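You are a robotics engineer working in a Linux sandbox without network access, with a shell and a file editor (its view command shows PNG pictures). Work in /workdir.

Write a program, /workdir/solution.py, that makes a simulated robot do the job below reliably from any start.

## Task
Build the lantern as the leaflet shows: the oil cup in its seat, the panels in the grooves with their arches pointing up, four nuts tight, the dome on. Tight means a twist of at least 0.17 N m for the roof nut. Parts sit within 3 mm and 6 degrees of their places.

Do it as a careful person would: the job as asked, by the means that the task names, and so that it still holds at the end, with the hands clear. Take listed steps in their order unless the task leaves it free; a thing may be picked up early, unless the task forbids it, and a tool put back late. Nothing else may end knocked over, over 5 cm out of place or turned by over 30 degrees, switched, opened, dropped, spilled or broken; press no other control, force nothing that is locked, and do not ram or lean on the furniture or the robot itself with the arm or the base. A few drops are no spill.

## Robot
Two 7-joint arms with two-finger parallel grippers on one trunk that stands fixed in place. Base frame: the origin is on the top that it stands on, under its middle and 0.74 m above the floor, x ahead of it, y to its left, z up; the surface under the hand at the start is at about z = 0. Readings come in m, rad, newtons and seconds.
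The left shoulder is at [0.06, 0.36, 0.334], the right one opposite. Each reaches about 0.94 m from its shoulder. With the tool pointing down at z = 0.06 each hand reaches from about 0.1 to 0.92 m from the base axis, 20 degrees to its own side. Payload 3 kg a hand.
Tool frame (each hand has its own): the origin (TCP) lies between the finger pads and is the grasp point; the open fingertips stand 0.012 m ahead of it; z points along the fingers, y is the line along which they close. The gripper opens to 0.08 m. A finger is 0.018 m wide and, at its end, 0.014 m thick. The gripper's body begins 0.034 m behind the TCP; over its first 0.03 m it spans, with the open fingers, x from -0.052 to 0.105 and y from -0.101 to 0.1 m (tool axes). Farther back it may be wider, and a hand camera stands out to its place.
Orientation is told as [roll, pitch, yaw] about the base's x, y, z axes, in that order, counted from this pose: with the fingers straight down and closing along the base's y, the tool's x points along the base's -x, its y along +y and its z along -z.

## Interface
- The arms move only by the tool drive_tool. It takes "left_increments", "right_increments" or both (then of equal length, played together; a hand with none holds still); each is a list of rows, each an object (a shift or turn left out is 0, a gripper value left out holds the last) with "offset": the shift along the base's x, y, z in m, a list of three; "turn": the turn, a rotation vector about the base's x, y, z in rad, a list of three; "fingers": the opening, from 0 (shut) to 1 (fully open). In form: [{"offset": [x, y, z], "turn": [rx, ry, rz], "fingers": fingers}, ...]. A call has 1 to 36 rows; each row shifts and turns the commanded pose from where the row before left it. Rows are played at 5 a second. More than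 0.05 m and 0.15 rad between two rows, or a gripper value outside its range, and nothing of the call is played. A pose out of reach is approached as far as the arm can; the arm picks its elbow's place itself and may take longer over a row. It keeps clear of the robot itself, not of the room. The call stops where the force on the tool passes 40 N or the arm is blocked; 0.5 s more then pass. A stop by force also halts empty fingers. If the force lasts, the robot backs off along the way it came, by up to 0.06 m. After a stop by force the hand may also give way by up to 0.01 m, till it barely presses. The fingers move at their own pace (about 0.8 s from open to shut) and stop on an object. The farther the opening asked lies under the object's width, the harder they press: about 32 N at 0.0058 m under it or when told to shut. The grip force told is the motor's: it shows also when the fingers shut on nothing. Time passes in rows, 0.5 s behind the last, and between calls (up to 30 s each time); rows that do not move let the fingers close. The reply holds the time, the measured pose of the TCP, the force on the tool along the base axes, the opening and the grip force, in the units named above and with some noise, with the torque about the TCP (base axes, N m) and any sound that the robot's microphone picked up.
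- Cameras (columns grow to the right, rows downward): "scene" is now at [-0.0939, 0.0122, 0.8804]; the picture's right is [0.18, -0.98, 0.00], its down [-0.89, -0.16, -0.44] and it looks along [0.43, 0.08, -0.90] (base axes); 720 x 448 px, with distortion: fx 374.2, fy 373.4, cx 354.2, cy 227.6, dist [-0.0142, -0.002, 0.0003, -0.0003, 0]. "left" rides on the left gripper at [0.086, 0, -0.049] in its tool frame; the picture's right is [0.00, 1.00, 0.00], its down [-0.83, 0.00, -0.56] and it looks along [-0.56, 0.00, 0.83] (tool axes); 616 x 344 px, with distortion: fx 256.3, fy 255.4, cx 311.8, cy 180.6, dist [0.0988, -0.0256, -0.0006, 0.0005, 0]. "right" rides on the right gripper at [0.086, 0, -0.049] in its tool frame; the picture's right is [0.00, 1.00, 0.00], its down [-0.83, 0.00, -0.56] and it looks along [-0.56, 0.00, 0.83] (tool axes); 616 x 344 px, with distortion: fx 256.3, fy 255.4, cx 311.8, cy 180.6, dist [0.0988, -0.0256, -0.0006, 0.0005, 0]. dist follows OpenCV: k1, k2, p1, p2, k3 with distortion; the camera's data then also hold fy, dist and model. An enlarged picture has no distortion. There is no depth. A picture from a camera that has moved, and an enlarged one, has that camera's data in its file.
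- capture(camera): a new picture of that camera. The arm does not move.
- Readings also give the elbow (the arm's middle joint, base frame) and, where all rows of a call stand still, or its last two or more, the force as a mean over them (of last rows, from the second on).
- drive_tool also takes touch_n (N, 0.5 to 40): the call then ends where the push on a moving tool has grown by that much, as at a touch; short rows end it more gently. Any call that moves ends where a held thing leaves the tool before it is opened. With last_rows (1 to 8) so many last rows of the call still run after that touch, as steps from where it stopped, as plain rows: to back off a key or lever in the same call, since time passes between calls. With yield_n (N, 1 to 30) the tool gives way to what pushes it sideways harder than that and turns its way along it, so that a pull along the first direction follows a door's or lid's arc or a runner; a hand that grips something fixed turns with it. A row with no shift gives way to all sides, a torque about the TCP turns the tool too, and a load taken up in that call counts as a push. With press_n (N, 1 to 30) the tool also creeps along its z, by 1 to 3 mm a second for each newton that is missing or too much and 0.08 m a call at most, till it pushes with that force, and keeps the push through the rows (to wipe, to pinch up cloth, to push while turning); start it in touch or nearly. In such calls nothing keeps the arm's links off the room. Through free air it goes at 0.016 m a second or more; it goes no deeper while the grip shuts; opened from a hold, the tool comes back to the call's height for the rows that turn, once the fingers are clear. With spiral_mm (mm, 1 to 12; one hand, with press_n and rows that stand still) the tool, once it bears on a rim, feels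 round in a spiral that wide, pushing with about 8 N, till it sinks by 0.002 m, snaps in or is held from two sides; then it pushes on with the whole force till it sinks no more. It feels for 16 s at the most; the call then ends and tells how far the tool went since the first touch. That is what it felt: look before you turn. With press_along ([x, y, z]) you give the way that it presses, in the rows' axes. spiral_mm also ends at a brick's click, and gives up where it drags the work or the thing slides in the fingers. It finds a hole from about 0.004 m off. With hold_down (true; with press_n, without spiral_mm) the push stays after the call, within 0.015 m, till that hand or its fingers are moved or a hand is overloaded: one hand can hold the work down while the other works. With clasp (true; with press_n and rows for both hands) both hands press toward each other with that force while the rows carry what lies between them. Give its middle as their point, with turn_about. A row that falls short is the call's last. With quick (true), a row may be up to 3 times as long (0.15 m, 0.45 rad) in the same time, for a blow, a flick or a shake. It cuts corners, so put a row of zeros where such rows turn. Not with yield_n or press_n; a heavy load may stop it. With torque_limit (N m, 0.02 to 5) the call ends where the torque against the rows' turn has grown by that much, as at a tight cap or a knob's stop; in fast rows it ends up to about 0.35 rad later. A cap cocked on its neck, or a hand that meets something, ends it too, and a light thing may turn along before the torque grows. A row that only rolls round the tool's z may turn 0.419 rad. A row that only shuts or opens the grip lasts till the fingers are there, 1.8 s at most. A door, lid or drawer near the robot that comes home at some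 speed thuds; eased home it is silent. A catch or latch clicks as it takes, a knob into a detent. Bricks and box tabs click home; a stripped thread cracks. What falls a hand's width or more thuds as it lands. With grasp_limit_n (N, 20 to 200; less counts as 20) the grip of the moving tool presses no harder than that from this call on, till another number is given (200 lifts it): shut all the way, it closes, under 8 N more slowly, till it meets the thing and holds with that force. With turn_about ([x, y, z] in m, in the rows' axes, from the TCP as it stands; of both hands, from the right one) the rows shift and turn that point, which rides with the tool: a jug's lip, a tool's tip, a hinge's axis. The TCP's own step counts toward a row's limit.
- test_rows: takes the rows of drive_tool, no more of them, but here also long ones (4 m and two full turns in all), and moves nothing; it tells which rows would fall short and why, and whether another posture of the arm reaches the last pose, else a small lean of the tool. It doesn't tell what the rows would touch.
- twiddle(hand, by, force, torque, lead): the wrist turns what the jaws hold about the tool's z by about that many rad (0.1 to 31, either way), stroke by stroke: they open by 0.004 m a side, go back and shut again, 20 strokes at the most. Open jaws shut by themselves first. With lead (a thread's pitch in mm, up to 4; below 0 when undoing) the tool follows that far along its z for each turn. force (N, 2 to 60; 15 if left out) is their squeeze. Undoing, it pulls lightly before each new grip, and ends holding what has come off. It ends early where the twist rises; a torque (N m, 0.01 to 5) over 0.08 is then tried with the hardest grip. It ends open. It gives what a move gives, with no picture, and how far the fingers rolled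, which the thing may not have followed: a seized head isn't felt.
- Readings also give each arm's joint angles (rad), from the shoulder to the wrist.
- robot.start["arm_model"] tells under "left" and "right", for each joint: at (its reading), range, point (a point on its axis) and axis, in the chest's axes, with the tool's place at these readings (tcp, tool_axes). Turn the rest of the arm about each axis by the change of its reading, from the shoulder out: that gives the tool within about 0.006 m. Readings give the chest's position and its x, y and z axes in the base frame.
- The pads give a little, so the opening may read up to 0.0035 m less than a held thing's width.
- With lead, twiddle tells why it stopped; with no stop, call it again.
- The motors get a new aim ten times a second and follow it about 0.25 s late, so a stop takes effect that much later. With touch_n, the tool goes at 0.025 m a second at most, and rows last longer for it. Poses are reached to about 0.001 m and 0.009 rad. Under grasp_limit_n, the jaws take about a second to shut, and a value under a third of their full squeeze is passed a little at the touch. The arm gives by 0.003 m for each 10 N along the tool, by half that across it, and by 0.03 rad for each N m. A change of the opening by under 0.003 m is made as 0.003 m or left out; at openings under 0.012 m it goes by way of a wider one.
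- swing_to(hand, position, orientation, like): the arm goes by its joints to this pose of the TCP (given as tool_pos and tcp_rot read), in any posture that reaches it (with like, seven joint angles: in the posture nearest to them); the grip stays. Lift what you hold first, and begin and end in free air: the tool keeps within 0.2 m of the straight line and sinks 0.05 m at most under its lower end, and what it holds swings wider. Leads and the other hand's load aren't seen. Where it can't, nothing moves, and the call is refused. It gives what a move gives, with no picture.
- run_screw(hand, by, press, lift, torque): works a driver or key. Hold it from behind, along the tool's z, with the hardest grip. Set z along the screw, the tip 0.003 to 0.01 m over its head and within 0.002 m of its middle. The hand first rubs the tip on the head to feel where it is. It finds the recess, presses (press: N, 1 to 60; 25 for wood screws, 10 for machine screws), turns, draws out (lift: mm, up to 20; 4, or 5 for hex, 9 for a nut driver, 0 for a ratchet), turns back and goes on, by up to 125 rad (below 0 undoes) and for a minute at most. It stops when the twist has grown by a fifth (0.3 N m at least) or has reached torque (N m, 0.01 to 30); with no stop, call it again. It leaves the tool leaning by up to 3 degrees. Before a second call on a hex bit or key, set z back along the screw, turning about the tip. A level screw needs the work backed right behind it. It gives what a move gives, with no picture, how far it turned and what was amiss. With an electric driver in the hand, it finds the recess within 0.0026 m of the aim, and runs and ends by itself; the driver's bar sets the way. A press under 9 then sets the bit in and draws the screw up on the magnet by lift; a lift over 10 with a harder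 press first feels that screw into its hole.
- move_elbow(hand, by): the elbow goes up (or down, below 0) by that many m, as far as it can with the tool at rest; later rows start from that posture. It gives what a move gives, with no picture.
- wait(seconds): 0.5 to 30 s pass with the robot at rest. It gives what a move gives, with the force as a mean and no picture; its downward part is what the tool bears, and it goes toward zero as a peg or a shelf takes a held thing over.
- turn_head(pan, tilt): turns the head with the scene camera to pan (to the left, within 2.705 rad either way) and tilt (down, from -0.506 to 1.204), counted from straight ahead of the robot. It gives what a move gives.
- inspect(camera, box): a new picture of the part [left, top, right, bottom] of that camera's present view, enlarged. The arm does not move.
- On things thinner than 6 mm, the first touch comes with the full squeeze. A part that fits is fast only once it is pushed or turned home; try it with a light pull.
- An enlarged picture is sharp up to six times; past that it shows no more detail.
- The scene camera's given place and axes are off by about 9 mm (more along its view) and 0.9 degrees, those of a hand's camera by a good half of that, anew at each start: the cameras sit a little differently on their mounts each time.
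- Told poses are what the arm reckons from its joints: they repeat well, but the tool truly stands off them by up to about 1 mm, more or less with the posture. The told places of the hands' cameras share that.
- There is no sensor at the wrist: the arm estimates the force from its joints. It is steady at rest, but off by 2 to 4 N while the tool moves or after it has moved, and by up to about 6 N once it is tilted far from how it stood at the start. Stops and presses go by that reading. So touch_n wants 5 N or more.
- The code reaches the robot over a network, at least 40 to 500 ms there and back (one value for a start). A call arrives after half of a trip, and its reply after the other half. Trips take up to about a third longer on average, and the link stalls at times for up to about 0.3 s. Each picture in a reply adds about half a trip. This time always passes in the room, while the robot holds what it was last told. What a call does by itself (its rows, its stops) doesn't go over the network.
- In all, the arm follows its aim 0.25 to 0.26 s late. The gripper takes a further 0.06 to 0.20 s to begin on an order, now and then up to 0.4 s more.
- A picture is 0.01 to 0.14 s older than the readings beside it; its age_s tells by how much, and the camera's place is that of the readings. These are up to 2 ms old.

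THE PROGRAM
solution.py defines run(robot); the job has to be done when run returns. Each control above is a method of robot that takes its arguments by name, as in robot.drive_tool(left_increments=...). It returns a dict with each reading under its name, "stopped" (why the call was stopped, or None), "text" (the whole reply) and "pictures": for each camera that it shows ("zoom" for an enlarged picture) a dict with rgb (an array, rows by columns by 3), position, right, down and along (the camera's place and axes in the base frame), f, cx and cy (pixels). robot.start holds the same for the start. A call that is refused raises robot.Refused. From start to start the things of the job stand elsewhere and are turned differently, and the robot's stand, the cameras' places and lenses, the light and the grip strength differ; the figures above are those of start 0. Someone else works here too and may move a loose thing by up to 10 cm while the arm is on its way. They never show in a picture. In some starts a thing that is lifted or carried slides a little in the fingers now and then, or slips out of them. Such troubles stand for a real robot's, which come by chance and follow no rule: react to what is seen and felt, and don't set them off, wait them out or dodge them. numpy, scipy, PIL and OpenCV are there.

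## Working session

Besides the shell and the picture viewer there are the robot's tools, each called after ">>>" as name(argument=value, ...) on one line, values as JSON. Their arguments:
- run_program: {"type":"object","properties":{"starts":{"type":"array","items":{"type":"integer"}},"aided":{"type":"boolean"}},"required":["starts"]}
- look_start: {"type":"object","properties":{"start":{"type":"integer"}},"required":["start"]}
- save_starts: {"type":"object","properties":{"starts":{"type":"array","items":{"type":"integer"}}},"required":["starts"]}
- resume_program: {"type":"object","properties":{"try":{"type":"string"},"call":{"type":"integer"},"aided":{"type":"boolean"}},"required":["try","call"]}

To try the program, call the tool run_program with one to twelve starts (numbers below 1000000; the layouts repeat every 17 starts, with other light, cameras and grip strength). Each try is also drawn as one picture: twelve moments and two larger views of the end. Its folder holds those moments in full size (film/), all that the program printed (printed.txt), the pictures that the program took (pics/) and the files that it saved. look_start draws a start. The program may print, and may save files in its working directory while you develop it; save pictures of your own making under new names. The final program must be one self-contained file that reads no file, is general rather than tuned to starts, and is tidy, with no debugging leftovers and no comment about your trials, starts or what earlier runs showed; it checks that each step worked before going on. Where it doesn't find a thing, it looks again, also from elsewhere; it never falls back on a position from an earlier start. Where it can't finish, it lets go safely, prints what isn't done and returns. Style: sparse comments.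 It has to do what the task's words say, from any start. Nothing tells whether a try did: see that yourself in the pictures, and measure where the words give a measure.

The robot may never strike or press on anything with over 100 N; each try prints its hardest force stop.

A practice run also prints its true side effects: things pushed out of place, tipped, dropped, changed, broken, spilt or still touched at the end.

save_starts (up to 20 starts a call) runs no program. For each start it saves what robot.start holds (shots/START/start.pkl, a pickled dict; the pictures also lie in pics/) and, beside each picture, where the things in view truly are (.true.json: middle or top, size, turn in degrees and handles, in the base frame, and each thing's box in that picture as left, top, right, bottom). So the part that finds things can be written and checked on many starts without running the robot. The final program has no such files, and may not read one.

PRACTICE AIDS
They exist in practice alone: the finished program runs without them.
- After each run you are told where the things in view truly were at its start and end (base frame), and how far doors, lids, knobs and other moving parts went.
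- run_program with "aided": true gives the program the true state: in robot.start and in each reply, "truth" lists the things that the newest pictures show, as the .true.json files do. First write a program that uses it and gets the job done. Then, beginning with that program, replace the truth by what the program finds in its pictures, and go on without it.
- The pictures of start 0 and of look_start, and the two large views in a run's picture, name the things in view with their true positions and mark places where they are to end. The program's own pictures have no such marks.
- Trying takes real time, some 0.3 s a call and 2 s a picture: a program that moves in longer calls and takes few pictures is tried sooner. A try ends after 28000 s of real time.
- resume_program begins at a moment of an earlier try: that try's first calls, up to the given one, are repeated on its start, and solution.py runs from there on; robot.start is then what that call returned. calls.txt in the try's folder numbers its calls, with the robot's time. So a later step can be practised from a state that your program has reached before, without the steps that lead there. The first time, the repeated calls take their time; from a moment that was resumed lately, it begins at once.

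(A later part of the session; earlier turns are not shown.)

```bash
cd /workdir; cat src/a_math.py src/b_shapes.py
```

```text
"""Builds the lantern: oil cup, posts, panels, roof, nuts, dome.

Poses are 4 x 4 matrices in the base frame. Parts are found and measured by fitting their
shapes to the hand cameras' pictures; arm, grasp and posture are chosen with a collision model.
"""
import cv2
import numpy as np
from numpy.linalg import inv, norm
from scipy.ndimage import map_coordinates
from scipy.spatial import ConvexHull
from scipy.spatial.transform import Rotation

MM = 0.001
DEG = np.pi / 180
SAME = np.eye(4)
FINGERS_DOWN = np.diag([-1., 1., -1., 1.])
RANDOM = np.random.default_rng(0)


class Trouble(Exception):
    """A step did not go as it should."""


def shift(x=0., y=0., z=0.):
    pose = np.eye(4)
    pose[:3, 3] = x, y, z
    return pose


def spin(x=0., y=0., z=0.):
    pose = np.eye(4)
    pose[:3, :3] = Rotation.from_rotvec([x, y, z]).as_matrix()
    return pose


def frame(position, axes):
    pose = shift(*position)
    pose[:3, :3] = Rotation.from_matrix(np.transpose(axes)).as_matrix()
    return pose


def apply(pose, points):
    return points @ pose[:3, :3].T + pose[:3, 3]


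def unit(vectors):
    return vectors / np.maximum(norm(vectors, axis=-1, keepdims=True), 1e-12)


def gap(start, goal):
    """Shift and rotation vector that lead from one pose to another."""
    turn = goal[..., :3, :3] @ np.swapaxes(start[..., :3, :3], -1, -2)
    return goal[..., :3, 3] - start[..., :3, 3], Rotation.from_matrix(turn).as_rotvec()


def heading(vector):
    return np.arctan2(vector[1], vector[0])


def turns(count):
    return [spin(z=2 * np.pi * k / count) for k in range(count)]


# ---------------------------------------------------------------- shapes (given in mm)

def circle(count=24):
    angle = np.arange(count) * 2 * np.pi / count
    return np.c_[np.cos(angle), np.sin(angle)] * 2 / (1 + np.cos(np.pi / count))


def oblong(x=1., y=1., corner=0.):
    """Outline with these half widths and rounded corners."""
    steps = np.linspace(0, np.pi / 2, 5) if corner else np.zeros(1)
    signs = (1, 1), (-1, 1), (-1, -1), (1, -1)
    return np.array([(sx * (x - corner) + corner * np.cos(a), sy * (y - corner) + corner * np.sin(a))
                     for k, (sx, sy) in enumerate(signs) for a in steps + k * np.pi / 2])


def slab(outline, low, high, place=SAME):
    return outline, [(0, low), (1, low), (1, high), (0, high)], place


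def pit(outline, size, top, depth, x, y):
    return outline, [(1.2 * size, top), (size, top), (size, top - depth)], shift(x * MM, y * MM)


class Shape:
    """Edges and convex pieces of lofts: outlines scaled along a profile of (scale, z)."""

    def __init__(self, *lofts, bulk=()):
        edges, self.pieces = [], []
        for outline, profile, place in lofts:
            rings = apply(place, MM * np.array([np.c_[outline * s, [z] * len(outline)] for s, z in profile]))
            ahead = np.roll(rings, -1, 1)
            faces = unit(np.cross((ahead - rings)[1:] + (ahead - rings)[:-1], np.diff(rings, axis=0)))
            edges.append(np.stack([rings[1:-1], ahead[1:-1], faces[:-1], faces[1:]], 2))
            edges.append(np.stack([rings[:-1], rings[1:], faces, np.roll(faces, 1, 1)], 2))
            self.pieces += [np.vstack(rings[k:k + 2]) for k in range(len(profile) - 1)
                            if profile[k + 1][1] > profile[k][1]]
        self.edges = np.vstack([part.reshape(-1, 4, 3) for part in edges])
        self.sharp = np.sum(self.edges[:, 2] * self.edges[:, 3], 1) < np.cos(33 * DEG)
        self.planes = [np.unique(ConvexHull(piece).equations.round(6), axis=0) for piece in self.pieces]
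        self.points = np.vstack(self.pieces)
        # Rounded boxes for collision checks: half widths, corner radius, bottom, top.
        self.bulk = MM * np.array(bulk, float).reshape(-1, 5)


CORNERS = [(-41, -41), (41, -41), (41, 41), (-41, 41)]
GROOVED = np.array([(-7, -7), (7, -7), (7, -1.8), (3.3, -1.8), (3.3, 1.8), (7, 1.8), (7, 7), (1.8, 7),
                    (1.8, 3.3), (-1.8, 3.3), (-1.8, 7), (-7, 7)])
PANE = np.array([(-35, 0), (35, 0), (37, 4), (37, 91), (-37, 91), (-37, 4)])
SHAPES = {
    'base': Shape(slab(oblong(55, 55, 7), 0, 13),
                  (circle(), [(14.7, 13), (14.7, 18), (12, 18), (12, 13)], SAME),
                  *[pit(oblong(), 4.75, 13, 10, *corner) for corner in CORNERS],
                  bulk=[(55, 55, 7, 0, 13), (15, 15, 15, 0, 18)]),
    'cup': Shape((circle(), [(0, 0), (11, 0), (11, 7), (20, 13), (20, 26), (17.7, 26), (17.7, 15)], SAME),
                 bulk=[(20, 20, 20, 0, 30)]),
    'post': Shape((oblong(), [(0, 0), (2.85, 0), (4.35, 1.5), (4.35, 11)], SAME), slab(GROOVED, 11, 103),
                  (circle(16), [(3, 103), (3, 114), (2, 115), (0, 115)], SAME),
                  bulk=[(7, 7, 0, 0, 103), (3, 3, 3, 0, 115)]),
    'panel': Shape(slab(PANE, -1, 1, spin(x=90 * DEG)), bulk=[(37, 2, 0, 0, 91)]),
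    'roof': Shape(slab(oblong(55, 55, 7), 0, 3),
                  (circle(32), [(33, 3), (27, 9), (27, 18), (24, 18), (24, 9)], SAME),
                  *[pit(circle(12), 3.85, 3, 3, *corner) for corner in CORNERS],
                  bulk=[(55, 55, 7, 0, 3), (27, 27, 27, 0, 18)]),
    'nut': Shape((circle(), [(0, 0), (8.6, 0), (8.6, 3), (12.3, 5), (12.3, 17.7), (4.2, 24), (4.7, 27.7),
                             (0.5, 33.5), (0, 33.5)], SAME), bulk=[(12.5, 12.5, 12.5, 0, 33.5)]),
    'dome': Shape((circle(), [(0, 0), (23, 0), (23, 8), (27, 8), (27, 10), (28.5, 20), (27, 30), (20, 40),
                              (8, 49), (6, 51), (7.5, 55), (7.5, 66), (2, 70), (0.6, 78), (0, 78)], SAME),
                  bulk=[(28.5, 28.5, 28.5, 0, 45), (8, 8, 8, 0, 78)]),
    'post rack': Shape(slab(oblong(100, 25), 0, 17), bulk=[(100, 25, 0, 0, 17)]),
    'panel rack': Shape(slab(oblong(50, 75), 0, 22), bulk=[(50, 75, 0, 0, 22)]),
    'leaflet': Shape(slab(np.array([(0, 0), (193, 0), (96.5, 265)]), 0, 420, spin(x=90 * DEG))),
    'finger': Shape(slab(oblong(9.5, 7.5), -8, 12, shift(y=7 * MM)), slab(oblong(11, 11), -36, -8, shift(y=17 * MM))),
}
RACKED = {'post rack': ('post', [shift(x * MM, 0, 6 * MM) for x in (-78, -26, 26, 78)]),
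          'panel rack': ('panel', [shift(0, y * MM, 6 * MM) for y in (-60, -20, 20, 60)])}
LYING_NUT = shift(-12 * MM, 0, 13 * MM) @ spin(y=93 * DEG)
# How each part may rest on the table, and the turn after which it looks the same (0 if round).
RESTS = {'base': [(SAME, 90)], 'roof': [(SAME, 90)], 'post rack': [(SAME, 360)], 'panel rack': [(SAME, 180)],
         'cup': [(SAME, 0)], 'dome': [(SAME, 0)], 'nut': [(LYING_NUT, 360), (SAME, 0)]}
# Edges of a pad of the open hand in the tool frame; they tell how the camera sits on its mount.
PAD_EDGES = MM * np.array([
    (7.8, 49.5, 11.6, 7.5, 41.1, 11.7), (9.8, 49.1, 8, 9.7, 49.2, -3),
    (9.2, 47.6, -5.5, -1.8, 47.7, -5.5), (-2.5, 40, 12.8, -6.3, 39.9, 11.7),
    (-7.5, 39.9, 9.6, -8.1, 40, 6.2), (-7.7, 39.8, 0.6, -7.7, 39.9, -4.4),
    (-7.6, 47.5, -5.1, -7.5, 42, -5)]).reshape(-1, 2, 3)


class Thing:
    """A part. Its place is relative to what holds it: a rack, the base, an arm, or nothing."""

    def __init__(self, kind, place=SAME, holder=None):
        self.kind, self.shape, self.load, self.holder = kind, SHAPES[kind], [], None
        self.attach(holder, place)
        if kind in RACKED:
            content, slots = RACKED[kind]
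            for slot in slots:
                Thing(content, slot, self)

    @property
    def pose(self):
        return self.place if self.holder is None else self.holder.pose @ self.place

    def attach(self, holder, place):
        if self.holder is not None:
            self.holder.load.remove(self)
        if holder is not None:
            holder.load.append(self)
        self.holder, self.place = holder, place

    def move(self, pose):
        self.place = pose if self.holder is None else inv(self.holder.pose) @ pose

    def family(self):
        return [self] + [member for thing in self.load for member in thing.family()]


def cloud(things):
    return np.vstack([apply(thing.pose, thing.shape.points) for thing in things])
```

```bash
cd /workdir; cat src/c_vision.py
```

```text
# ---------------------------------------------------------------- vision

def blur(image, sigma):
    return cv2.GaussianBlur(image, (0, 0), sigma)


def grow(mask, pixels):
    size = 2 * int(abs(pixels)) + 1
    disc = cv2.getStructuringElement(cv2.MORPH_ELLIPSE, (size, size))
    return (cv2.dilate if pixels > 0 else cv2.erode)(mask.astype(np.uint8), disc) > 0


class View:
    """An enlarged (and so undistorted) picture with the pose of its camera."""

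    def __init__(self, picture, mount=SAME):
        self.pose = frame(picture['position'], [picture[axis] for axis in ('right', 'down', 'along')]) @ mount
        self.focal = picture['f']
        self.centre = np.array([picture['cx'], picture['cy']]) - 0.5
        self.size = np.array(picture['rgb'].shape[1::-1])
        self.rgb = picture['rgb'].astype(np.float32)
        self.image = np.sqrt(blur(self.rgb, 0.8) + 8)
        self.fingers, self.wood, self.grains = [], np.zeros(2), {}

    def project(self, points):
        local = (points - self.pose[:3, 3]) @ self.pose[:3, :3]
        return local[..., :2] / np.maximum(local[..., 2:], 0.01) * self.focal + self.centre

    def ground(self, pixels, z=0.):
        rays = np.insert((pixels - self.centre) / self.focal, 2, 1, -1) @ self.pose[:3, :3].T
        return self.pose[:3, 3] + rays * (z - self.pose[2, 3]) / np.minimum(rays[..., 2:], -1e-3)

    def shows(self, pixels, border=4):
        return np.all((pixels > border) & (pixels < self.size - 1 - border), -1)

    def scale(self, point):
        """Pixels to the metre at that point."""
        return self.focal / max((point - self.pose[:3, 3]) @ self.pose[:3, 2], 0.01)

    def outline(self, things, scale=1., pad=0):
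        """Mask of what the things cover."""
        mask = np.zeros(np.round(self.size[::-1] * scale).astype(int) + 2 * pad, np.uint8)
        for thing in things:
            pose = thing.pose
            for piece in thing.shape.pieces:
                pixels = (np.clip(self.project(apply(pose, piece)), -5000, 5000) + 0.5) * scale - 0.5 + pad
                cv2.fillConvexPoly(mask, cv2.convexHull((8 * pixels).astype(np.int32)), 1, shift=3)
        return mask > 0

    def tints(self):
        level = np.log(blur(self.rgb, 1.) + 10)
        return level[..., :2] - level[..., 1:]

    def masks(self):
        """Where the picture shows brass or pale wood, and where the dark table."""
        red, yellow = np.moveaxis(self.tints() - self.wood, 2, 0)
        brass = yellow - 0.8 * red > 0.13
        brass &= yellow > 0
        glint = self.rgb.min(2) > 200
        brass |= glint & grow(brass, 6)
        return brass, ~brass & (red > -0.13)

    def grain(self, sigma):
        """Direction of the picture's edges as cosine and sine of twice the angle."""
        if not self.grains:
            dx, dy = (cv2.Sobel(self.image, -1, *order, scale=1 / 8) for order in ((1, 0), (0, 1)))
            xx, yy, xy = (dx * dx).mean(2), (dy * dy).mean(2), (dx * dy).mean(2)
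            self.grains[0] = np.dstack([xx - yy, 2 * xy]) / (xx + yy + 0.04)[..., None]
        if sigma not in self.grains:
            self.grains[sigma] = blur(self.grains[0], sigma)
        return self.grains[sigma]

    def hidden(self, points, things):
        eye, hidden = self.pose[:3, 3], np.zeros(len(points), bool)
        for thing in things + self.fingers:
            back = inv(thing.pose)
            start, rays = apply(back, eye), (points - eye) @ back[:3, :3].T
            for planes in thing.shape.planes:
                slope = rays @ planes[:, :3].T
                cut = -(planes[:, :3] @ start + planes[:, 3] + 0.15 * MM) / np.where(slope == 0, 1e-12, slope)
                hidden |= np.where(slope < 0, cut, 0).max(1) < np.where(slope >= 0, cut, 1).min(1)
        return hidden

    def contour(self, things, others=(), count=500):
        """Points on the visible edges of the things, and the edges' directions."""
        ends = []
        for thing in things:
            pose, edges = thing.pose, thing.shape.edges
            sight = apply(inv(pose), self.pose[:3, 3]) - edges[:, 0]
            front = np.einsum('ekd,ed->ek', edges[:, 2:], sight) > 0
            ends.append(apply(pose, edges[np.where(thing.shape.sharp, front.any(1), front.sum(1) == 1), :2]))
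        points, ways = self.dots(np.vstack(ends), 4 * count)
        seen = np.flatnonzero(~self.hidden(points, list(things) + list(others)))
        seen = seen[::len(seen) // count + 1]
        return points[seen], ways[seen]

    def dots(self, ends, count):
        reach = np.cumsum(norm(np.diff(self.project(ends), axis=1)[:, 0], axis=1).clip(1e-6, 2000))
        index, part = np.divmod(np.interp(np.arange(1, reach[-1], 2.5), np.r_[0, reach], np.arange(len(ends) + 1)), 1)
        start, end = ends[index.astype(int)].swapaxes(0, 1)
        points = start + part[:, None] * (end - start)
        keep = np.flatnonzero(self.shows(self.project(points)))
        keep = keep[::len(keep) // count + 1]
        return points[keep], unit(end - start)[keep]

    def motion(self, points, ways, axes, spread):
        """Pixels, edge normals and how the pixels move with each of the six freedoms."""
        pixels, local = self.project(points), apply(inv(axes), points)
        moves = [np.tile(axis, (len(points), 1)) for axis in np.eye(3)] + [np.cross(axis, local) for axis in np.eye(3)]
        rates = [(self.project(points + 1e-5 * move @ axes[:3, :3].T) - pixels) * 1e5 for move in moves]
        normals = unit(self.project(points + 1e-5 * ways) - pixels) @ [[0, -1], [1, 0]]
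        return pixels, normals, np.stack(rates, 2) * spread

    def search(self, pixels, normals, rates):
        """The move within the spread that lays most of the contour on edges of its direction."""
        pixels, normals, rates = (part[::len(pixels) // 200 + 1] for part in (pixels, normals, rates))
        twice = np.c_[normals[:, 0] ** 2 - normals[:, 1] ** 2, 2 * normals.prod(1)].astype(np.float32)
        span = np.sqrt(np.mean(np.einsum('nd,ndk->nk', normals, rates) ** 2, 0)) + 1e-9
        moves = np.vstack([np.zeros(6), RANDOM.uniform(-1, 1, (2500, 6))])
        for sigma in (6, 3, 1.5, 1):
            if sigma > 1 and sigma > span.max() / 4:
                continue
            for _ in range(2):
                spots = (pixels + (moves @ rates.reshape(-1, 6).T).reshape(len(moves), -1, 2)).astype(np.float32)
                score = np.einsum('mnd,nd->m', cv2.remap(self.grain(sigma), spots, None, cv2.INTER_LINEAR), twice)
                best = moves[np.argsort(-score * (1 - 0.02 * np.sum(moves ** 2, 1)))[:40]]
                jitter = RANDOM.normal(size=(800, 6)) * np.minimum(0.7 * sigma / span, 0.3)
                moves = np.vstack([best, np.clip(np.tile(best, (20, 1)) + jitter, -1, 1)])
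        return moves[0]

    def snap(self, pixels, normals, window):
        """Distance along each normal to the picture's edge, and that edge's weight."""
        steps = np.arange(-window - 1, window + 1.1, 0.5)
        line = pixels[:, None] + steps[:, None] * normals[:, None]
        side = (normals @ [[0, 1], [-1, 0]])[:, None]
        values = sum(cv2.remap(self.image, (line + k * side).astype(np.float32), None, cv2.INTER_LINEAR,
                               borderMode=cv2.BORDER_REPLICATE) for k in (-1.5, 0, 1.5)) / 3
        slope = np.sqrt(np.mean((values[:, 2:] - values[:, :-2]) ** 2, 2))
        before, here, after = slope[:, :-2], slope[:, 1:-1], slope[:, 2:]
        peaks = here * ((here >= before) & (here >= after))
        at = np.arange(len(pixels)), np.argmax(peaks * np.exp(-(steps[2:-2] / window) ** 2), 1)
        fine = (before - after)[at] / np.minimum((before + after - 2 * here)[at], -1e-6)
        return steps[2:-2][at[1]] + 0.25 * np.clip(fine, -1, 1), peaks[at] ** 2 / (peaks[at] ** 2 + 0.02)

    def align(self, points, ways, axes, spread, search=True):
        """The move that lays a contour on the picture, and the share of it that finds an edge.

        The spread bounds the shifts along and the turns about the given axes.
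        """
        if len(points) < 30:
            return SAME, 0.
        state = self.search(*self.motion(points, ways, axes, spread)) if search else np.zeros(6)
        grain = max(1., 0.15 * MM * self.scale(points.mean(0)))
        for window in (3, 3, 2, 2, 2, 0):
            move = axes @ shift(*(state * spread)[:3]) @ spin(*(state * spread)[3:]) @ inv(axes)
            if window:
                pixels, normals, rates = self.motion(apply(move, points), ways @ move[:3, :3].T, axes, spread)
                error, weight = self.snap(pixels, normals, window * grain)
                weight = weight * self.shows(pixels) * np.exp(-(error / (0.7 * window * grain)) ** 2)
                rows = np.einsum('nd,ndk->nk', normals, rates)
                prior = 20 * grain ** 2
                state = state + np.linalg.solve(rows.T * weight @ rows + prior * np.eye(6),
                                                rows.T @ (weight * error) - prior * state)
        return move, float(weight.mean())

    def fit(self, thing, axes, spread, others=(), whole=True):
        """Moves the thing to where the picture shows it; tells how well it fits there."""
        things = thing.family() if whole else [thing]
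        others = [other for other in others if other not in things]
        for search in (True, False):
            move, support = self.align(*self.contour(things, others), axes, np.array(spread), search)
            thing.move(move @ thing.pose)
            axes = move @ axes
        return support

    def evidence(self, known):
        """1 where the picture shows a part that is not a known one, -1 where the table, else 0."""
        brass, table = self.masks()
        margin = 2 + 0.003 * self.scale(self.ground(self.size / 2))
        return (brass & ~grow(self.outline(known), margin)) - table.astype(np.float32) * ~self.outline(self.fingers)

    def blobs(self, known):
        """Bounds, middle and size in square metres of the unexplained things on the table."""
        evidence = self.evidence(known)
        count, labels, stats, middles = cv2.connectedComponentsWithStats(grow(evidence > 0, 1).astype(np.uint8))
        for label in 1 + np.argsort(-stats[1:, 4]):
            area = stats[label, 4] / self.scale(self.ground(middles[label], 0.015)) ** 2
            around = grow(labels == label, 6) & ~grow(labels == label, 2) if area > 2e-4 else None
            if around is not None and np.mean(evidence[around] < 0) > 0.35:
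                yield np.array([stats[label, :2], stats[label, :2] + stats[label, 2:4]]), middles[label], area

    def match(self, thing, middle, evidence, scale, pad):
        """Slides a thing over the table to where its outline covers the most of a blob."""
        centre = cloud(thing.family()).mean(0)
        for _ in range(2):
            step = self.ground(middle, centre[2]) - centre
            thing.move(shift(*step) @ thing.pose)
            centre = centre + step
            mask = self.outline(thing.family(), scale, pad)
            left, top, width, height = cv2.boundingRect(grow(mask, 3).astype(np.uint8))
            if not mask.any():
                return -np.inf
            stencil = (1.5 * mask - 0.5 * grow(mask, 3))[top:top + height, left:left + width]
            score = cv2.matchTemplate(evidence, stencil.astype(np.float32), cv2.TM_CCORR)
            rows, columns = np.indices(score.shape)
            score[np.hypot(rows - top, columns - left) > 40] = -np.inf
            _, best, _, (column, row) = cv2.minMaxLoc(score)
            middle = middle + np.array([column - left, row - top]) / scale
        thing.move(shift(*(self.ground(middle, centre[2]) - centre)) @ thing.pose)
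        return best

    def identify(self, middle, wanted, known):
        """Which of the wanted things a blob shows best, and its pose; None if it shows none."""
        evidence, pad = self.evidence(known), 40
        scale = min(1., 550 / self.scale(self.ground(middle, 0.015)))
        small = np.pad(cv2.resize(evidence, None, fx=scale, fy=scale, interpolation=cv2.INTER_AREA), pad)
        found = []
        for thing in {thing.kind: thing for thing in wanted}.values():
            before = thing.pose
            for rest, period in RESTS[thing.kind]:
                tried = []
                for yaw in np.arange(0, period or 1, 15):
                    thing.move(spin(z=yaw * DEG) @ rest)
                    tried.append((self.match(thing, middle, small, scale, pad), thing.pose))
                for _, pose in sorted(tried, key=lambda pair: -pair[0])[:2]:
                    thing.move(pose)
                    if evidence[self.outline(thing.family())].sum() > 0.4 * self.outline(thing.family()).sum():
                        axes = shift(*cloud([thing]).mean(0))
                        support = self.fit(thing, axes, [0.008, 0.008, 0, 0, 0, 0.25 * bool(period)], known)
                        mask = self.outline(thing.family())
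                        around = evidence[grow(mask, 5 / scale) & ~grow(mask, 2 / scale)]
                        merit = support * evidence[mask].mean() * np.mean(around <= 0)
                        found.append((merit * np.sqrt(mask.sum()) * (merit > 0.33), thing, thing.pose, merit, support))
            thing.move(before)
        self.found = found
        best = max(found, key=lambda entry: entry[0], default=(0,))
        return best[1:3] if best[0] > 0 else None
```

```bash
cd /workdir; cat src/d_arm.py
```

```text
# ---------------------------------------------------------------- arms

REST = np.array([0, -0.75, 0, 2., 0, np.pi - 1.25, 0])


def hand_balls(opening):
    """Balls (x, y, z, radius) that fill the hand in the tool frame; the fingers come first."""
    half = opening / MM / 2
    balls = [(x, side * (half + out), z, r) for side in (-1, 1)
             for x, out, z, r in ((-2, 7, 4.5, 7.5), (2, 7, 4.5, 7.5), (0, 9, -8, 9), (0, 16, -24, 11))]
    balls += [(0, y, -53, 19) for y in range(-84, 85, 21)] + [(0, y, -76, 31) for y in range(-72, 73, 36)]
    balls += [(93, 0, -63, 14), (70, 0, -74, 20), (42, 0, -76, 22), (-37, 0, -61, 18)]
    return MM * np.array(balls)


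def filling(thing):
    """Balls (x, y, z, radius) that fill a part in its own frame."""
    balls = []
    for x, y, _, low, high in thing.shape.bulk:
        half = np.array([x, y, (high - low) / 2])
        radius = np.clip(half.min(), 0.008, 0.015)
        spans = [np.linspace(-1, 1, 1 + int(np.ceil(h / 0.012))) * h for h in np.maximum(half - radius, 0)]
        balls += [(*at + [0, 0, (low + high) / 2], radius) for at in np.stack(np.meshgrid(*spans), -1).reshape(-1, 3)]
    return np.array(balls)


def placed(poses, balls):
    return balls[:, :3] @ np.swapaxes(poses[..., :3, :3], -1, -2) + poses[..., None, :3, 3]


def distance(points, boxes):
    """Distance from each point to the nearest of the rounded boxes."""
    nearest = np.full(points.shape[:-1], np.inf)
    for pose, (x, y, corner, low, high) in boxes:
        local = apply(inv(pose), points)
        side = norm(np.maximum(np.abs(local[..., :2]) - [x - corner, y - corner], 0), axis=-1) - corner
        over = np.maximum(low - local[..., 2], local[..., 2] - high)
        nearest = np.minimum(nearest, np.hypot(np.maximum(side, 0), np.maximum(over, 0)))
    return nearest


class Chain:
    """Kinematics of an arm, for many postures at once."""

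    def __init__(self, model, chest):
        self.zero = np.array(model['at'])
        self.low, self.high = np.transpose(model['range'])
        self.points, self.axes = np.add(model['point'], chest), unit(np.array(model['axis']))
        self.tip = frame(np.add(model['tcp'], chest), model['tool_axes'])
        self.cross = np.cross(np.eye(3), self.axes[:, None])
        (_, shoulder, _, elbow, wrist, _, flange), a = self.points, self.axes
        balls = [(0, shoulder + s * a[1], 0.062) for s in (-0.07, 0, 0.07)]
        balls += [(2, shoulder + s * a[2], 0.062) for s in (0.1, 0.18, 0.25)]
        balls += [(3, elbow + s * a[3], 0.06) for s in (-0.055, 0, 0.055)]
        balls += [(4, wrist - s * a[4] + t * a[5], r) for s, t, r in
                  ((0.3, 0, 0.062), (0.23, 0, 0.06), (0.15, 0.06, 0.045), (0.08, 0.075, 0.045), (0, 0.075, 0.055))]
        balls += [(5, wrist, 0.056)] + [(5, flange - s * a[6], 0.052) for s in (0.135, 0.09, 0.04)]
        self.link = np.array([ball[0] for ball in balls])
        self.centres = np.array([[*ball[1], 1] for ball in balls])
        self.radii = np.array([ball[2] for ball in balls])

    def links(self, joints):
        angle = (joints - self.zero)[..., None, None]
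        turn = np.eye(3) + np.sin(angle) * self.cross + (1 - np.cos(angle)) * (self.cross @ self.cross)
        links = np.tile(SAME, turn.shape[:-2] + (1, 1))
        links[..., :3, :3] = turn
        links[..., :3, 3] = self.points - (turn @ self.points[..., None])[..., 0]
        for k in range(1, 7):
            links[..., k, :, :] = links[..., k - 1, :, :] @ links[..., k, :, :]
        return links

    def tool(self, joints):
        return self.links(joints)[..., 6, :, :] @ self.tip

    def balls(self, joints):
        return (self.links(joints)[..., self.link, :3, :] @ self.centres[..., None])[..., 0]

    def jacobian(self, joints):
        links = self.links(joints)
        tool = links[:, 6] @ self.tip
        axes = (links[..., :3, :3] @ self.axes[..., None])[..., 0]
        points = (links[..., :3, :3] @ self.points[..., None])[..., 0] + links[..., :3, 3]
        return tool, np.concatenate([np.cross(axes, tool[:, None, :3, 3] - points), 0.3 * axes], 2).swapaxes(1, 2)

    def solve(self, joints, goals, rounds=8):
        """The postures near the given ones that reach the goals, and whether they do."""
        for _ in range(rounds):
            tool, rates = self.jacobian(joints)
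            way, turn = gap(tool, goals)
            error = np.c_[way, 0.3 * turn]
            across = rates.swapaxes(1, 2)
            step = (across @ np.linalg.solve(rates @ across + 2e-4 * np.eye(6), error[..., None]))[..., 0]
            step /= np.maximum(1, np.abs(step).max(1, keepdims=True) / 0.5)
            joints = np.clip(joints + step, self.low + 0.05, self.high - 0.05)
        return joints, norm(error, axis=1) < 5e-4

    def guesses(self, goals):
        """A rough posture for each goal, with the elbow swung at random."""
        joints = np.tile([0, 0.1, 0, 2.1, 0, 0.95, 0], (len(goals), 1))
        way = goals[:, :3, 3] - self.points[1]
        swing = RANDOM.normal(0, 0.8, len(goals))
        side = np.sign(self.axes[0, 2])
        joints[:, 0] = side * (np.arctan2(way[:, 1], way[:, 0]) + swing)
        joints[:, 2] = -swing * np.sign(self.axes[2, 2])
        joints[:, [1, 4]] += RANDOM.normal(0, 0.4, (len(goals), 2))
        joints[:, 6] = np.sum(gap(self.tool(joints), goals)[1] * self.tool(joints)[:, :3, 2], 1)
        joints[:, 6] *= np.sign(self.axes[6] @ self.tip[:3, 2])
        middle = (self.low[6] + self.high[6]) / 2 + RANDOM.normal(0, 0.4, len(goals))
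        joints[:, 6] = (joints[:, 6] - middle + np.pi) % (2 * np.pi) + middle - np.pi
        return np.clip(joints, self.low + 0.1, self.high - 0.1)


class Arm:
    """One arm with its hand and camera."""

    def __init__(self, name, cell):
        self.name, self.cell, self.load = name, cell, []
        self.chain = Chain(cell.readings['arm_model'][name], cell.readings['chest position'])
        self.mount, self.wood = SAME, np.zeros(2)
        self.lens = cell.readings['pictures'][name]
        self.eye = inv(self.pose) @ View(self.lens).pose

    def reading(self, key):
        return np.array(self.cell.readings[f'{self.name}_{key}'])

    @property
    def pose(self):
        pose = shift(*self.reading('tool_pos'))
        pose[:3, :3] = Rotation.from_euler('xyz', self.reading('tcp_rot')).as_matrix()
        return pose @ FINGERS_DOWN

    @property
    def joints(self):
        return self.reading('joint angles')

    @property
    def opening(self):
        return float(self.reading('opening'))

    def look(self, points=None, margin=0.01):
        """A picture enlarged round the points, or of the whole view."""
        size = np.array(self.lens['rgb'].shape[1::-1])
        low, high = np.zeros(2), size
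        if points is not None:
            local = apply(inv(self.pose @ self.eye @ self.mount), points)
            depth = np.maximum(local[:, 2:], 0.02)
            flat = np.vstack([local[:, :2] - margin, local[:, :2] + margin]) / np.vstack([depth, depth])
            pixels = flat * self.lens['f'] + [self.lens['cx'], self.lens['cy']]
            low, high = np.clip([pixels.min(0), pixels.max(0)], 0, size)
            half = size / 2 * np.clip(np.max((high - low) / size), 1 / 6, 1)
            middle = np.clip((low + high) / 2, half, size - half)
            low, high = middle - half, middle + half
        box = [int(round(edge)) for edge in (*low, *high)]
        view = View(self.cell.call('inspect', camera=self.name, box=box)['pictures']['zoom'], self.mount)
        view.wood = self.wood
        view.fingers = [Thing('finger', self.pose @ side @ shift(y=self.opening / 2)) for side in turns(2)]
        return view

    def calibrate(self):
        """Finds how the camera sits on its mount from its view of the open fingers."""
        self.grip(0.08)
        edges = apply(self.pose, np.vstack([PAD_EDGES, PAD_EDGES * [1, -1, 1]]))
        for _ in range(3):
            view = self.look(edges.reshape(-1, 3), 0.016 if self.mount is SAME else 0.005)
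            told = view.pose @ inv(self.mount)
            for spread in np.outer([1, 1 / 2, 1 / 3], [0.01, 0.01, 0.018, 0.03, 0.03, 0.03]):
                move, support = view.align(*view.dots(edges, 500), frame(self.pose[:3, 3], told[:3, :3].T), spread)
                view.pose = inv(move) @ view.pose
            if support > 0.85:
                self.mount = inv(told) @ view.pose
                return
        raise Trouble(f'the {self.name} camera does not show the fingers clearly')

    def drive(self, rows, **options):
        reply = self.cell.call('drive_tool', **{self.name + '_increments': rows}, **options)
        return reply['stopped']

    def grip(self, opening):
        self.drive([{'fingers': min(1., opening / 0.08)}])

    def go(self, goal, step=0.04, opening=None, touch=None):
        """Moves the tool straight to a pose. With touch, tells whether it met something first."""
        way, turn = gap(self.pose, goal)
        count = int(np.clip(np.ceil(max(norm(way) / step, norm(turn) / 0.13)), 1, 36))
        rows = [{'offset': (way / count).tolist(), 'turn': (turn / count).tolist()} for _ in range(count)]
        if opening is not None:
            rows[0]['fingers'] = min(1., opening / 0.08)
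        stopped = self.drive(rows, **({'touch_n': touch} if touch else {}))
        if stopped and touch and 'force' in stopped:
            return True
        way, turn = gap(self.pose, goal)
        if stopped or norm(way) > 0.005 or norm(turn) > 0.04:
            raise Trouble(stopped or f'the {self.name} hand fell short of its goal')
        return False

    def rise(self, height, **options):
        return self.go(shift(z=height) @ self.pose, **options)

    def swing(self, joints):
        pose = self.chain.tool(joints)
        angles = Rotation.from_matrix((pose @ FINGERS_DOWN)[:3, :3]).as_euler('xyz')
        reply = self.cell.call('swing_to', hand=self.name, position=pose[:3, 3].tolist(),
                               orientation=angles.tolist(), like=joints.tolist())
        if reply['stopped'] or np.abs(self.joints - joints).max() > 0.2:
            raise Trouble(reply['stopped'] or f'the {self.name} arm came to another posture than planned')

    def room(self, joints, boxes, their_joints):
        """Clearance of each of the arm's balls from the room, the other arm and its own upper end."""
        chain, other = self.chain, self.cell.other(self).chain
        balls = chain.balls(joints)
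        room = np.minimum(distance(balls, boxes), balls[..., 2]) - chain.radii
        room[..., :3] = np.inf
        hand = hand_balls(0.08)
        theirs = np.vstack([other.balls(their_joints), placed(other.tool(their_joints), hand)])
        apart = norm(balls[..., None, :] - theirs, axis=-1) - np.r_[other.radii, hand[:, 3]]
        room = np.minimum(room, apart.min(-1) - chain.radii - 0.02)
        ends = np.concatenate([balls[..., -7:, :], placed(chain.tool(joints), hand)], -2)
        own = (norm(ends[..., None, :] - balls[..., None, :6, :], axis=-1) - 0.062).min(-1)
        own = np.minimum(own, distance(ends, [self.cell.columns[self.name]]))
        return np.concatenate([room, own - np.r_[chain.radii[-7:], hand[:, 3]]], -1)

    def rate(self, paths, opening, spare=()):
        """Cost of each path of tool poses (inf if it can't be done), and the posture at its last pose."""
        boxes, hand, chain = self.cell.boxes(spare), hand_balls(opening), self.chain
        spots = placed(paths, hand)
        floor = spots[..., 2] + 0.02 * (np.arange(len(hand)) < 8)
        room = (np.minimum(distance(spots, boxes), floor) - hand[:, 3]).min((1, 2))
        costs, postures = np.full(len(paths), np.inf), np.zeros((len(paths), 7))
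        free = np.flatnonzero(room > 0.002)
        if not len(free):
            return costs, postures
        tries = int(np.clip(500 // len(free), 8, 60))
        index = np.repeat(free, tries)
        joints = chain.solve(chain.guesses(paths[index, 0]), paths[index, 0], 14)[0]
        worst = np.zeros(len(index))
        for k in range(paths.shape[1]):
            joints, reached = chain.solve(joints, paths[index, k], 6)
            limit = np.minimum(joints - chain.low, chain.high - joints).min(1)
            clear = self.room(joints, boxes, REST).min(1)
            supple = np.linalg.svd(chain.jacobian(joints)[1], compute_uv=False)[:, -1]
            cost = (3 * np.maximum(0.35 - limit, 0) + 15 * np.maximum(0.06 - clear, 0)
                    + 20 * np.maximum(0.09 - supple, 0) + 0.05 * np.sum(joints[:, [2, 4]] ** 2, 1))
            worst = np.maximum(worst, np.where(reached & (limit > 0.07) & (clear > 0.01), cost, np.inf))
        worst += 0.03 * np.abs(joints - self.joints)[:, :6].max(1)
        best = np.arange(len(free)) * tries + worst.reshape(-1, tries).argmin(1)
        costs[free], postures[free] = worst[best] + 40 * np.maximum(0.015 - room[free], 0), joints[best]
        return costs, postures

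    def passable(self, stops):
        """Whether hand, load and arm stay clear, and the tool upright, between these postures."""
        joints = np.vstack([np.linspace(a, b, 2 + int(np.abs(b - a).max() / 0.04)) for a, b in zip(stops, stops[1:])])
        tools, boxes = self.chain.tool(joints), self.cell.boxes()
        balls = np.vstack([hand_balls(self.opening)] + [np.c_[placed(thing.place, filling(thing)), filling(thing)[:, 3]]
                                                        for thing in self.load])
        spots = placed(tools, balls)
        room = np.minimum(distance(spots, boxes + [self.cell.columns[self.name]]), spots[..., 2]) - balls[:, 3]
        room = np.c_[room, self.room(joints, boxes, self.cell.other(self).joints)]
        lean = np.arccos(np.clip(-tools[:, 2, 2], -1, 1))
        return (np.all(room > np.minimum(np.minimum(room[0], room[-1]) - 0.004, 0.022))
                and lean.max() < max(lean[0], lean[-1]) + (0.3 if self.load else 0.8))

    def travel(self, goal):
        """Swings to a posture by a clear route."""
        start = self.joints
        if np.abs(goal - start).max() < 0.02:
            return
        ends = np.array([start, goal])
        routes = [[]]
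        for height in (0.05, 0.13):
            over = self.chain.solve(ends, shift(z=height) @ self.chain.tool(ends))[0]
            routes += [[over[0]], [over[1]], list(over)]
        for count in range(80):
            between = over.mean(0) + RANDOM.normal(0, 0.005 * count, 7)
            between[:6] += RANDOM.uniform(0, 1) * (REST - between)[:6]
            between = np.clip(between, self.chain.low + 0.15, self.chain.high - 0.15)
            routes.append([over[0], between, over[1]] if count % 2 else [between])
        for route in routes:
            stops = [start, *route, goal]
            if self.passable(stops):
                for a, b in zip(stops, stops[1:]):
                    legs = int(np.ceil(np.max(np.abs(b - a) / [1, 1, 1, 1.2, 1.2, 1.2, 3])))
                    for joints in np.linspace(a, b, legs + 1)[1:]:
                        self.swing(joints)
                return
        raise Trouble(f'no clear way for the {self.name} arm')

    def park(self, roll=None):
        self.travel(np.r_[REST[:6], np.clip(self.joints[6], -2.5, 1) if roll is None else roll])
```

```bash
cd /workdir; cat src/e_cell.py; cat dev/debug.py; cat dev/lib.py; cat show.py
```

```text
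# ---------------------------------------------------------------- the room

class Cell:
    """The robot, the room round it and the parts on the table."""

    def __init__(self, robot):
        self.robot, self.readings = robot, dict(robot.start)
        self.arms = [Arm(name, self) for name in ('left', 'right')]
        self.columns = {arm.name: (shift(*arm.chain.points[1, :2]) @ shift(-0.01), (0.085, 0.075, 0.07, 0, 0.3))
                        for arm in self.arms}
        self.fixtures, self.leaflet = [], []
        self.grid = np.stack(np.meshgrid(np.arange(0, 1.1, 0.005), np.arange(-1.2, 1.2, 0.005), 0), -1)[:, :, 0]
        self.bare = np.zeros(self.grid.shape[:2], bool)
        self.things, self.missing = [], []

    def call(self, name, **arguments):
        try:
            reply = getattr(self.robot, name)(**arguments)
        except self.robot.Refused as refusal:
            raise Trouble(f'{name} was refused: {refusal}')
        self.readings.update(reply)
        return reply

    def other(self, arm):
        return self.arms[arm is self.arms[0]]

    def standing(self):
        """All parts whose place is known and that are not in a hand."""
        return [member for thing in self.things if thing.holder is None and thing not in self.missing
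                for member in thing.family()]

    def known(self):
        return self.standing() + [thing for arm in self.arms for thing in arm.load]

    def boxes(self, spare=()):
        return self.fixtures + [(thing.pose, box) for thing in self.standing() if thing not in spare
                                for box in thing.shape.bulk]

    def survey(self, things):
        """Raises both arms, calibrates their cameras, maps the room and finds the things."""
        self.things, self.missing = list(things), list(things)
        lift = [{'offset': [-0.01, 0, 0.04]}] * 3
        self.call('drive_tool', left_increments=lift, right_increments=lift)
        for arm in self.arms:
            arm.swing(REST)
        for arm in self.arms:
            arm.calibrate()
        for roll in (0, -np.pi / 2):
            for arm in self.arms:
                arm.park(roll)
                view = arm.look()
                pixels = view.project(self.grid)
                seen = view.shows(pixels) & (norm(self.grid - view.pose[:3, 3], axis=2) < 1.25)
                columns, rows = pixels[seen].round().astype(int).T
                if not roll:
                    x, y, _ = self.grid[seen].T
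                    arm.wood = view.wood = np.median(view.tints()[rows, columns][(x < 0.45) & (abs(y) < 0.45)], 0)
                self.bare[seen] |= grow(grow(np.logical_or(*view.masks()), -2), 2)[rows, columns]
                self.scan(arm, view)
        self.map_room()
        self.find()

    def map_room(self):
        """Puts walls at the table's far and left edges, and the leaflet where the table is covered."""
        _, labels, stats, _ = cv2.connectedComponentsWithStats(grow(self.bare, -4).astype(np.uint8))
        table = grow(labels == 1 + np.argmax(stats[1:, 4]), 4)
        xs, ys = self.grid[0, :, 0], self.grid[:, 0, 1]
        self.far, (self.right, self.left) = xs[table.sum(0) > 40].max(), ys[table.sum(1) > 40][[0, -1]]
        self.fixtures = [(shift(self.far + 0.995), (1, 3, 0, -1, 3)), (shift(y=self.left + 1), (3, 1, 0, -1, 3)),
                         (shift(-0.02), (0.07, 0.05, 0.05, 0, 0.9)), (shift(0.02), (0.07, 0.04, 0.02, 0, 0.2))]
        x, y = self.grid[..., 0], self.grid[..., 1]
        covered = ~table & (x > 0.3) & (x < self.far - 0.02) & (y > self.right + 0.02) & (y < self.left - 0.03)
        count, labels, stats, _ = cv2.connectedComponentsWithStats(grow(covered, -5).astype(np.uint8))
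        if count > 1:
            covered &= grow(labels == 1 + np.argmax(stats[1:, 4]), 10)
            rows = np.flatnonzero(covered.sum(1) > 3)
            front = np.c_[xs[covered[rows].argmax(1)], ys[rows]]
            near = front[front[:, 1] > front[-1, 1] - 0.3].astype(np.float32)
            dx, dy, x0, y0 = cv2.fitLine(near, cv2.DIST_L1, 0, 1e-3, 1e-3).ravel()
            corner = shift(x0 + (front[-1, 1] - y0) * dx / dy, front[-1, 1]) @ spin(z=-np.arctan(dx / dy))
            self.leaflet = [Thing('leaflet', corner)]
            self.fixtures += [(corner @ shift(0.097, -0.22), (0.102 - 0.024 * k, 0.228, 0, 0, 0.068 * (k + 1)))
                              for k in range(4)]

    def scan(self, arm, view):
        """Looks closely at each blob of the view that no known part explains."""
        for bounds, middle, area in list(view.blobs(self.known())):
            spot = view.ground(middle, 0.015)
            if not self.missing or not view.shows(bounds, 1).all() or spot[0] < 0 or norm(spot - view.pose[:3, 3]) > 1.1:
                continue
            corners = np.stack(np.meshgrid(*bounds.T), -1).reshape(-1, 2)
            close = arm.look(view.ground(corners, 0.015), 0.025)
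            aim = close.project(spot)
            for _ in range(3):
                blobs = [blob for blob in close.blobs(self.known()) if close.shows(blob[0], 1).all()]
                found = blobs and self.missing and close.identify(
                    min(blobs, key=lambda blob: norm(blob[1] - aim))[1], self.missing, self.known())
                if not found:
                    break
                thing, pose = found
                thing.move(pose)
                self.missing.remove(thing)

    def find(self):
        """Looks from above, all round, for the things that are missing."""
        for roll in (-np.pi, -np.pi / 2, 0, np.pi / 2, -2.4, -0.8):
            for arm in self.arms:
                if self.missing:
                    self.other(arm).park()
                    arm.park(roll)
                    self.scan(arm, arm.look())


# ---- development hooks
import pickle as _pk, time as _time, traceback as _tb, builtins as _bi
np.set_printoptions(precision=2,suppress=True,linewidth=170)
_L={'n':0,'calls':0,'views':[],'cell':None,'quiet':0}
_KIND={'lantern base':'base','oil cup':'cup','lantern roof':'roof','lantern dome':'dome','roof nut':'nut','grooved post':'post','pierced panel':'panel','post rack':'post rack','panel rack':'panel rack'}
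_MID={'base':9,'cup':13,'roof':9,'dome':39,'nut':16.7,'post':57.5,'panel':45.5,'post rack':8.5,'panel rack':11}
_f=open('log.txt','w')
def _log(*a):
    c=_L['cell']; _bi.print('[%d %.0fs]'%(_L['calls'],c.readings['t'] if c else 0),*a,file=_f,flush=True)
def print(*a):
    _log('##',*a)
    if any(w in str(a[0]) for w in ('trouble','not ','done')): _bi.print('[%d]'%_L['calls'],*a)
_call=Cell.call
def call(self,name,**k):
    _L['cell']=self; r=_call(self,name,**k); _L['calls']+=1
    if r.get('stopped') and 'as much as was asked' not in r['stopped']: _log('STOP',name,r['stopped'])
    if r.get('heard'): _log('HEARD',name,r['heard'])
    if name=='inspect': _L['pic']=r['pictures']['zoom']; _L['truth']=r.get('truth',[])
    return r
Cell.call=call
def _state(c):
    return [(t.kind,t.pose,getattr(t.holder,'kind',getattr(t.holder,'name',None))) for t in c.known()]
_look=Arm.look
def look(self,*a,**k):
    v=_look(self,*a,**k); v.id=_L['calls']; v.truth=_L['truth']; v.fits=[]
    p=dict(_L['pic']); p['rgb']=cv2.imencode('.png',p['rgb'])[1]
    _pk.dump(dict(id=v.id,pic=p,mount=self.mount,wood=self.wood,tool=self.pose,opening=self.opening,truth=v.truth,state=_state(self.cell),arm=self.name),_L['out']); _L['out'].flush()
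    return v
Arm.look=look
def _err(t,truth):
    c=apply(t.pose,np.array([0,0,_MID[t.kind]*MM])); L=[u for u in truth if _KIND.get(u['name'])==t.kind]
    if not L: return ''
    u=min(L,key=lambda u:norm(c-u['centre'])); per={'base':90,'roof':90,'post':360,'panel':180,'post rack':180,'panel rack':180}.get(t.kind)
    y=(heading(t.pose[:3,0])/DEG-u['yaw']+per/2)%per-per/2 if per else 0
    return 'err %s %.1f tilt %.1f/%s'%(((c-u['centre'])/MM).round(1),y,np.arccos(np.clip(t.pose[2,2],-1,1))/DEG,u['tilt'])
_fit=View.fit
def fit(self,thing,axes,spread,others=(),whole=True):
    b=thing.pose; s=_fit(self,thing,axes,spread,others,whole)
    if not _L['quiet']:
        w,r=gap(b,thing.pose); held=thing.holder in _L['cell'].arms
        _log('  fit v%d'%self.id,thing.kind+'*'*held,'%.2f'%s,'mv',(w/MM).round(1),(r/DEG).round(1),_err(thing,self.truth))
        _pk.dump(dict(fit=self.id,kind=thing.kind,dots=self.project(self.contour(thing.family() if whole else [thing],[o for o in others if o not in (thing.family() if whole else [thing])])[0])),_L['out'])
    return s
View.fit=fit
_ident=View.identify
def identify(self,*a):
    _L['quiet']=1; r=_ident(self,*a); _L['quiet']=0
    s=' '.join('%s %.2f'%(f[1].kind,f[3]) for f in sorted(self.found,key=lambda f:-f[0])[:4])
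    if r: b=r[0].pose; r[0].move(r[1]); s+=' at %s '%r[1][:3,3]+_err(r[0],self.truth); r[0].move(b)
    _log('  identify v%d'%self.id,s); return r
View.identify=identify
def _wrap(cls,name,show=None):
    f=getattr(cls,name)
    def g(self,*a,**k):
        if not show: _log(name,*[getattr(x,'kind',getattr(x,'name','')) for x in a])
        t=_time.process_time(); r=f(self,*a,**k)
        if show: _log(name,show(self,a,r),'cpu %.1f'%(_time.process_time()-t))
        return r
    setattr(cls,name,g)
for n in('fetch','insert','set_down','release','recover','make_room','stand_up'): _wrap(Job,n)
_wrap(Job,'choose',lambda s,a,r:(a[0].kind,round(r[0],2))+((r[1].name,r[3].round(2),'tilt %.0f'%(np.arccos(-(a[0].pose@r[2])[2,2].clip(-1,1))/DEG)) if len(r)>1 else ()))
_wrap(Cell,'map_room',lambda s,a,r:(round(s.far,3),round(s.left,3),round(s.right,3),[(t.pose[:2,3].round(3),round(heading(t.pose[:3,0])/DEG)) for t in s.leaflet]))
_wrap(Arm,'calibrate',lambda s,a,r:np.r_[s.mount[:3,3],gap(SAME,s.mount)[1]]*1000)
_run=run
def run(robot):
    _L['out']=open('views.pkl','wb')
    try: _run(robot)
    except Exception: _bi.print(_tb.format_exc())
    _log('END cpu',_time.process_time()); _L['out'].close()
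import glob,pickle,sys,time
for f in sorted(glob.glob('/workdir/src/*.py')): exec(compile(open(f).read(),f,'exec'))
np.set_printoptions(precision=2,suppress=True,linewidth=170)
def paint(v,P,k=2,col=(255,0,0),im=None,gamma=.75):
    if im is None: im=cv2.resize((255*(v.rgb/255)**gamma).astype(np.uint8),None,fx=k,fy=k,interpolation=cv2.INTER_CUBIC)
    for u in v.project(P):
        if np.all(np.abs(u)<5000): cv2.circle(im,tuple(((u+.5)*k*16-8).astype(int)),12,col,-1,cv2.LINE_AA,4)
    return im
def sheet(ims,cols,f='/workdir/v/a.png'):
    h=max(i.shape[0] for i in ims); w=max(i.shape[1] for i in ims)
    ims=[np.pad(i,((0,h-i.shape[0]),(0,w-i.shape[1]),(0,0))) for i in ims]; ims+=[ims[0]*0]*(-len(ims)%cols)
    cv2.imwrite(f,np.vstack([np.hstack(ims[i:i+cols]) for i in range(0,len(ims),cols)])[...,::-1])
def six(M): return np.r_[M[:3,3],Rotation.from_matrix(M[:3,:3]).as_rotvec()]
def M6(x): return shift(*x[:3])@spin(*x[3:])
def tool_of(pic): 
    T=np.eye(4); T[:3,3],T[:3,:3]=pic['pose']; return T
KIND={'lantern base':'base','oil cup':'cup','lantern roof':'roof','lantern dome':'dome','roof nut':'nut','grooved post':'post','pierced panel':'panel','post rack':'post rack','panel rack':'panel rack'}
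def true_things(truth):
    out=[]; by={}
    for t in truth: by.setdefault(t['name'],[]).append(t)
    for n,L in by.items():
        k=KIND.get(n)
        if k in('post','panel'):
            if len(L)==4: out.append(Thing(k+' rack',shift(*np.mean([t['centre'] for t in L],0)[:2])@spin(z=L[0]['yaw']*DEG)))
        elif k and 'rack' not in k:
            for t in L:
                T=shift(*t['centre'][:2])@spin(z=t['yaw']*DEG)
                out.append(Thing(k,T@shift(-.0167,0,.0132)@spin(y=93*DEG) if k=='nut' else T))
    return out
def all_truth(V):
    out=[]
    for pic in V.values():
        for t in pic['truth']:
            if not any(u['name']==t['name'] and norm(np.subtract(u['centre'],t['centre']))<.01 for u in out): out.append(t)
    return out
def finger_mount(pic):
    T=tool_of(pic); mount=SAME
    for it in range(3):
        v=View(pic,mount); P,W=v.dots(apply(T,np.vstack([PAD_EDGES,PAD_EDGES*[1,-1,1]])),500)
        mv,sup=v.align(P,W,frame(T[:3,3],v.pose[:3,:3].T),np.array([.01,.01,.018,.03,.03,.03])/(1+it)); mount=mount@inv(v.pose)@inv(mv)@v.pose
    return mount
def wood_of(v):
    g=np.stack(np.meshgrid(np.arange(.2,.5,.005),np.arange(-.4,.45,.005),0),-1).reshape(-1,3); u=v.project(g); u=u[v.shows(u)].astype(int)
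    return np.median(v.tints()[u[:,1],u[:,0]],0)
import sys,pickle,cv2,numpy as np
run=sys.argv[1]; ids=[int(a) for a in sys.argv[3:]]; cols=int(sys.argv[2]); f=open(run+'/views.pkl','rb'); ims={}; k=3/cols if cols<3 else 1
C=[(255,0,0),(0,255,0),(0,255,255),(255,0,255)]; n={}
while 1:
    try: e=pickle.load(f)
    except Exception: break
    if e.get('id') in ids:
        im=cv2.imdecode(e['pic']['rgb'],1); im=cv2.resize((255*(im/255)**.85).astype(np.uint8),None,fx=k,fy=k,interpolation=cv2.INTER_CUBIC); cv2.putText(im,str(e['id']),(3,14),0,.5,(255,255,0)); ims[e['id']]=im; n[e['id']]=0
    if e.get('fit') in ims:
        for u in e['dots']: cv2.circle(ims[e['fit']],tuple(((u+.5)*k*16-8).astype(int)),11,C[n[e['fit']]%4],-1,cv2.LINE_AA,4)
        n[e['fit']]+=1
L=[ims[i] for i in ids if i in ims]; L+=[L[0]*0]*(-len(L)%cols)
cv2.imwrite('v/a.png',np.vstack([np.hstack(L[i:i+cols]) for i in range(0,len(L),cols)])[...,::-1])
```

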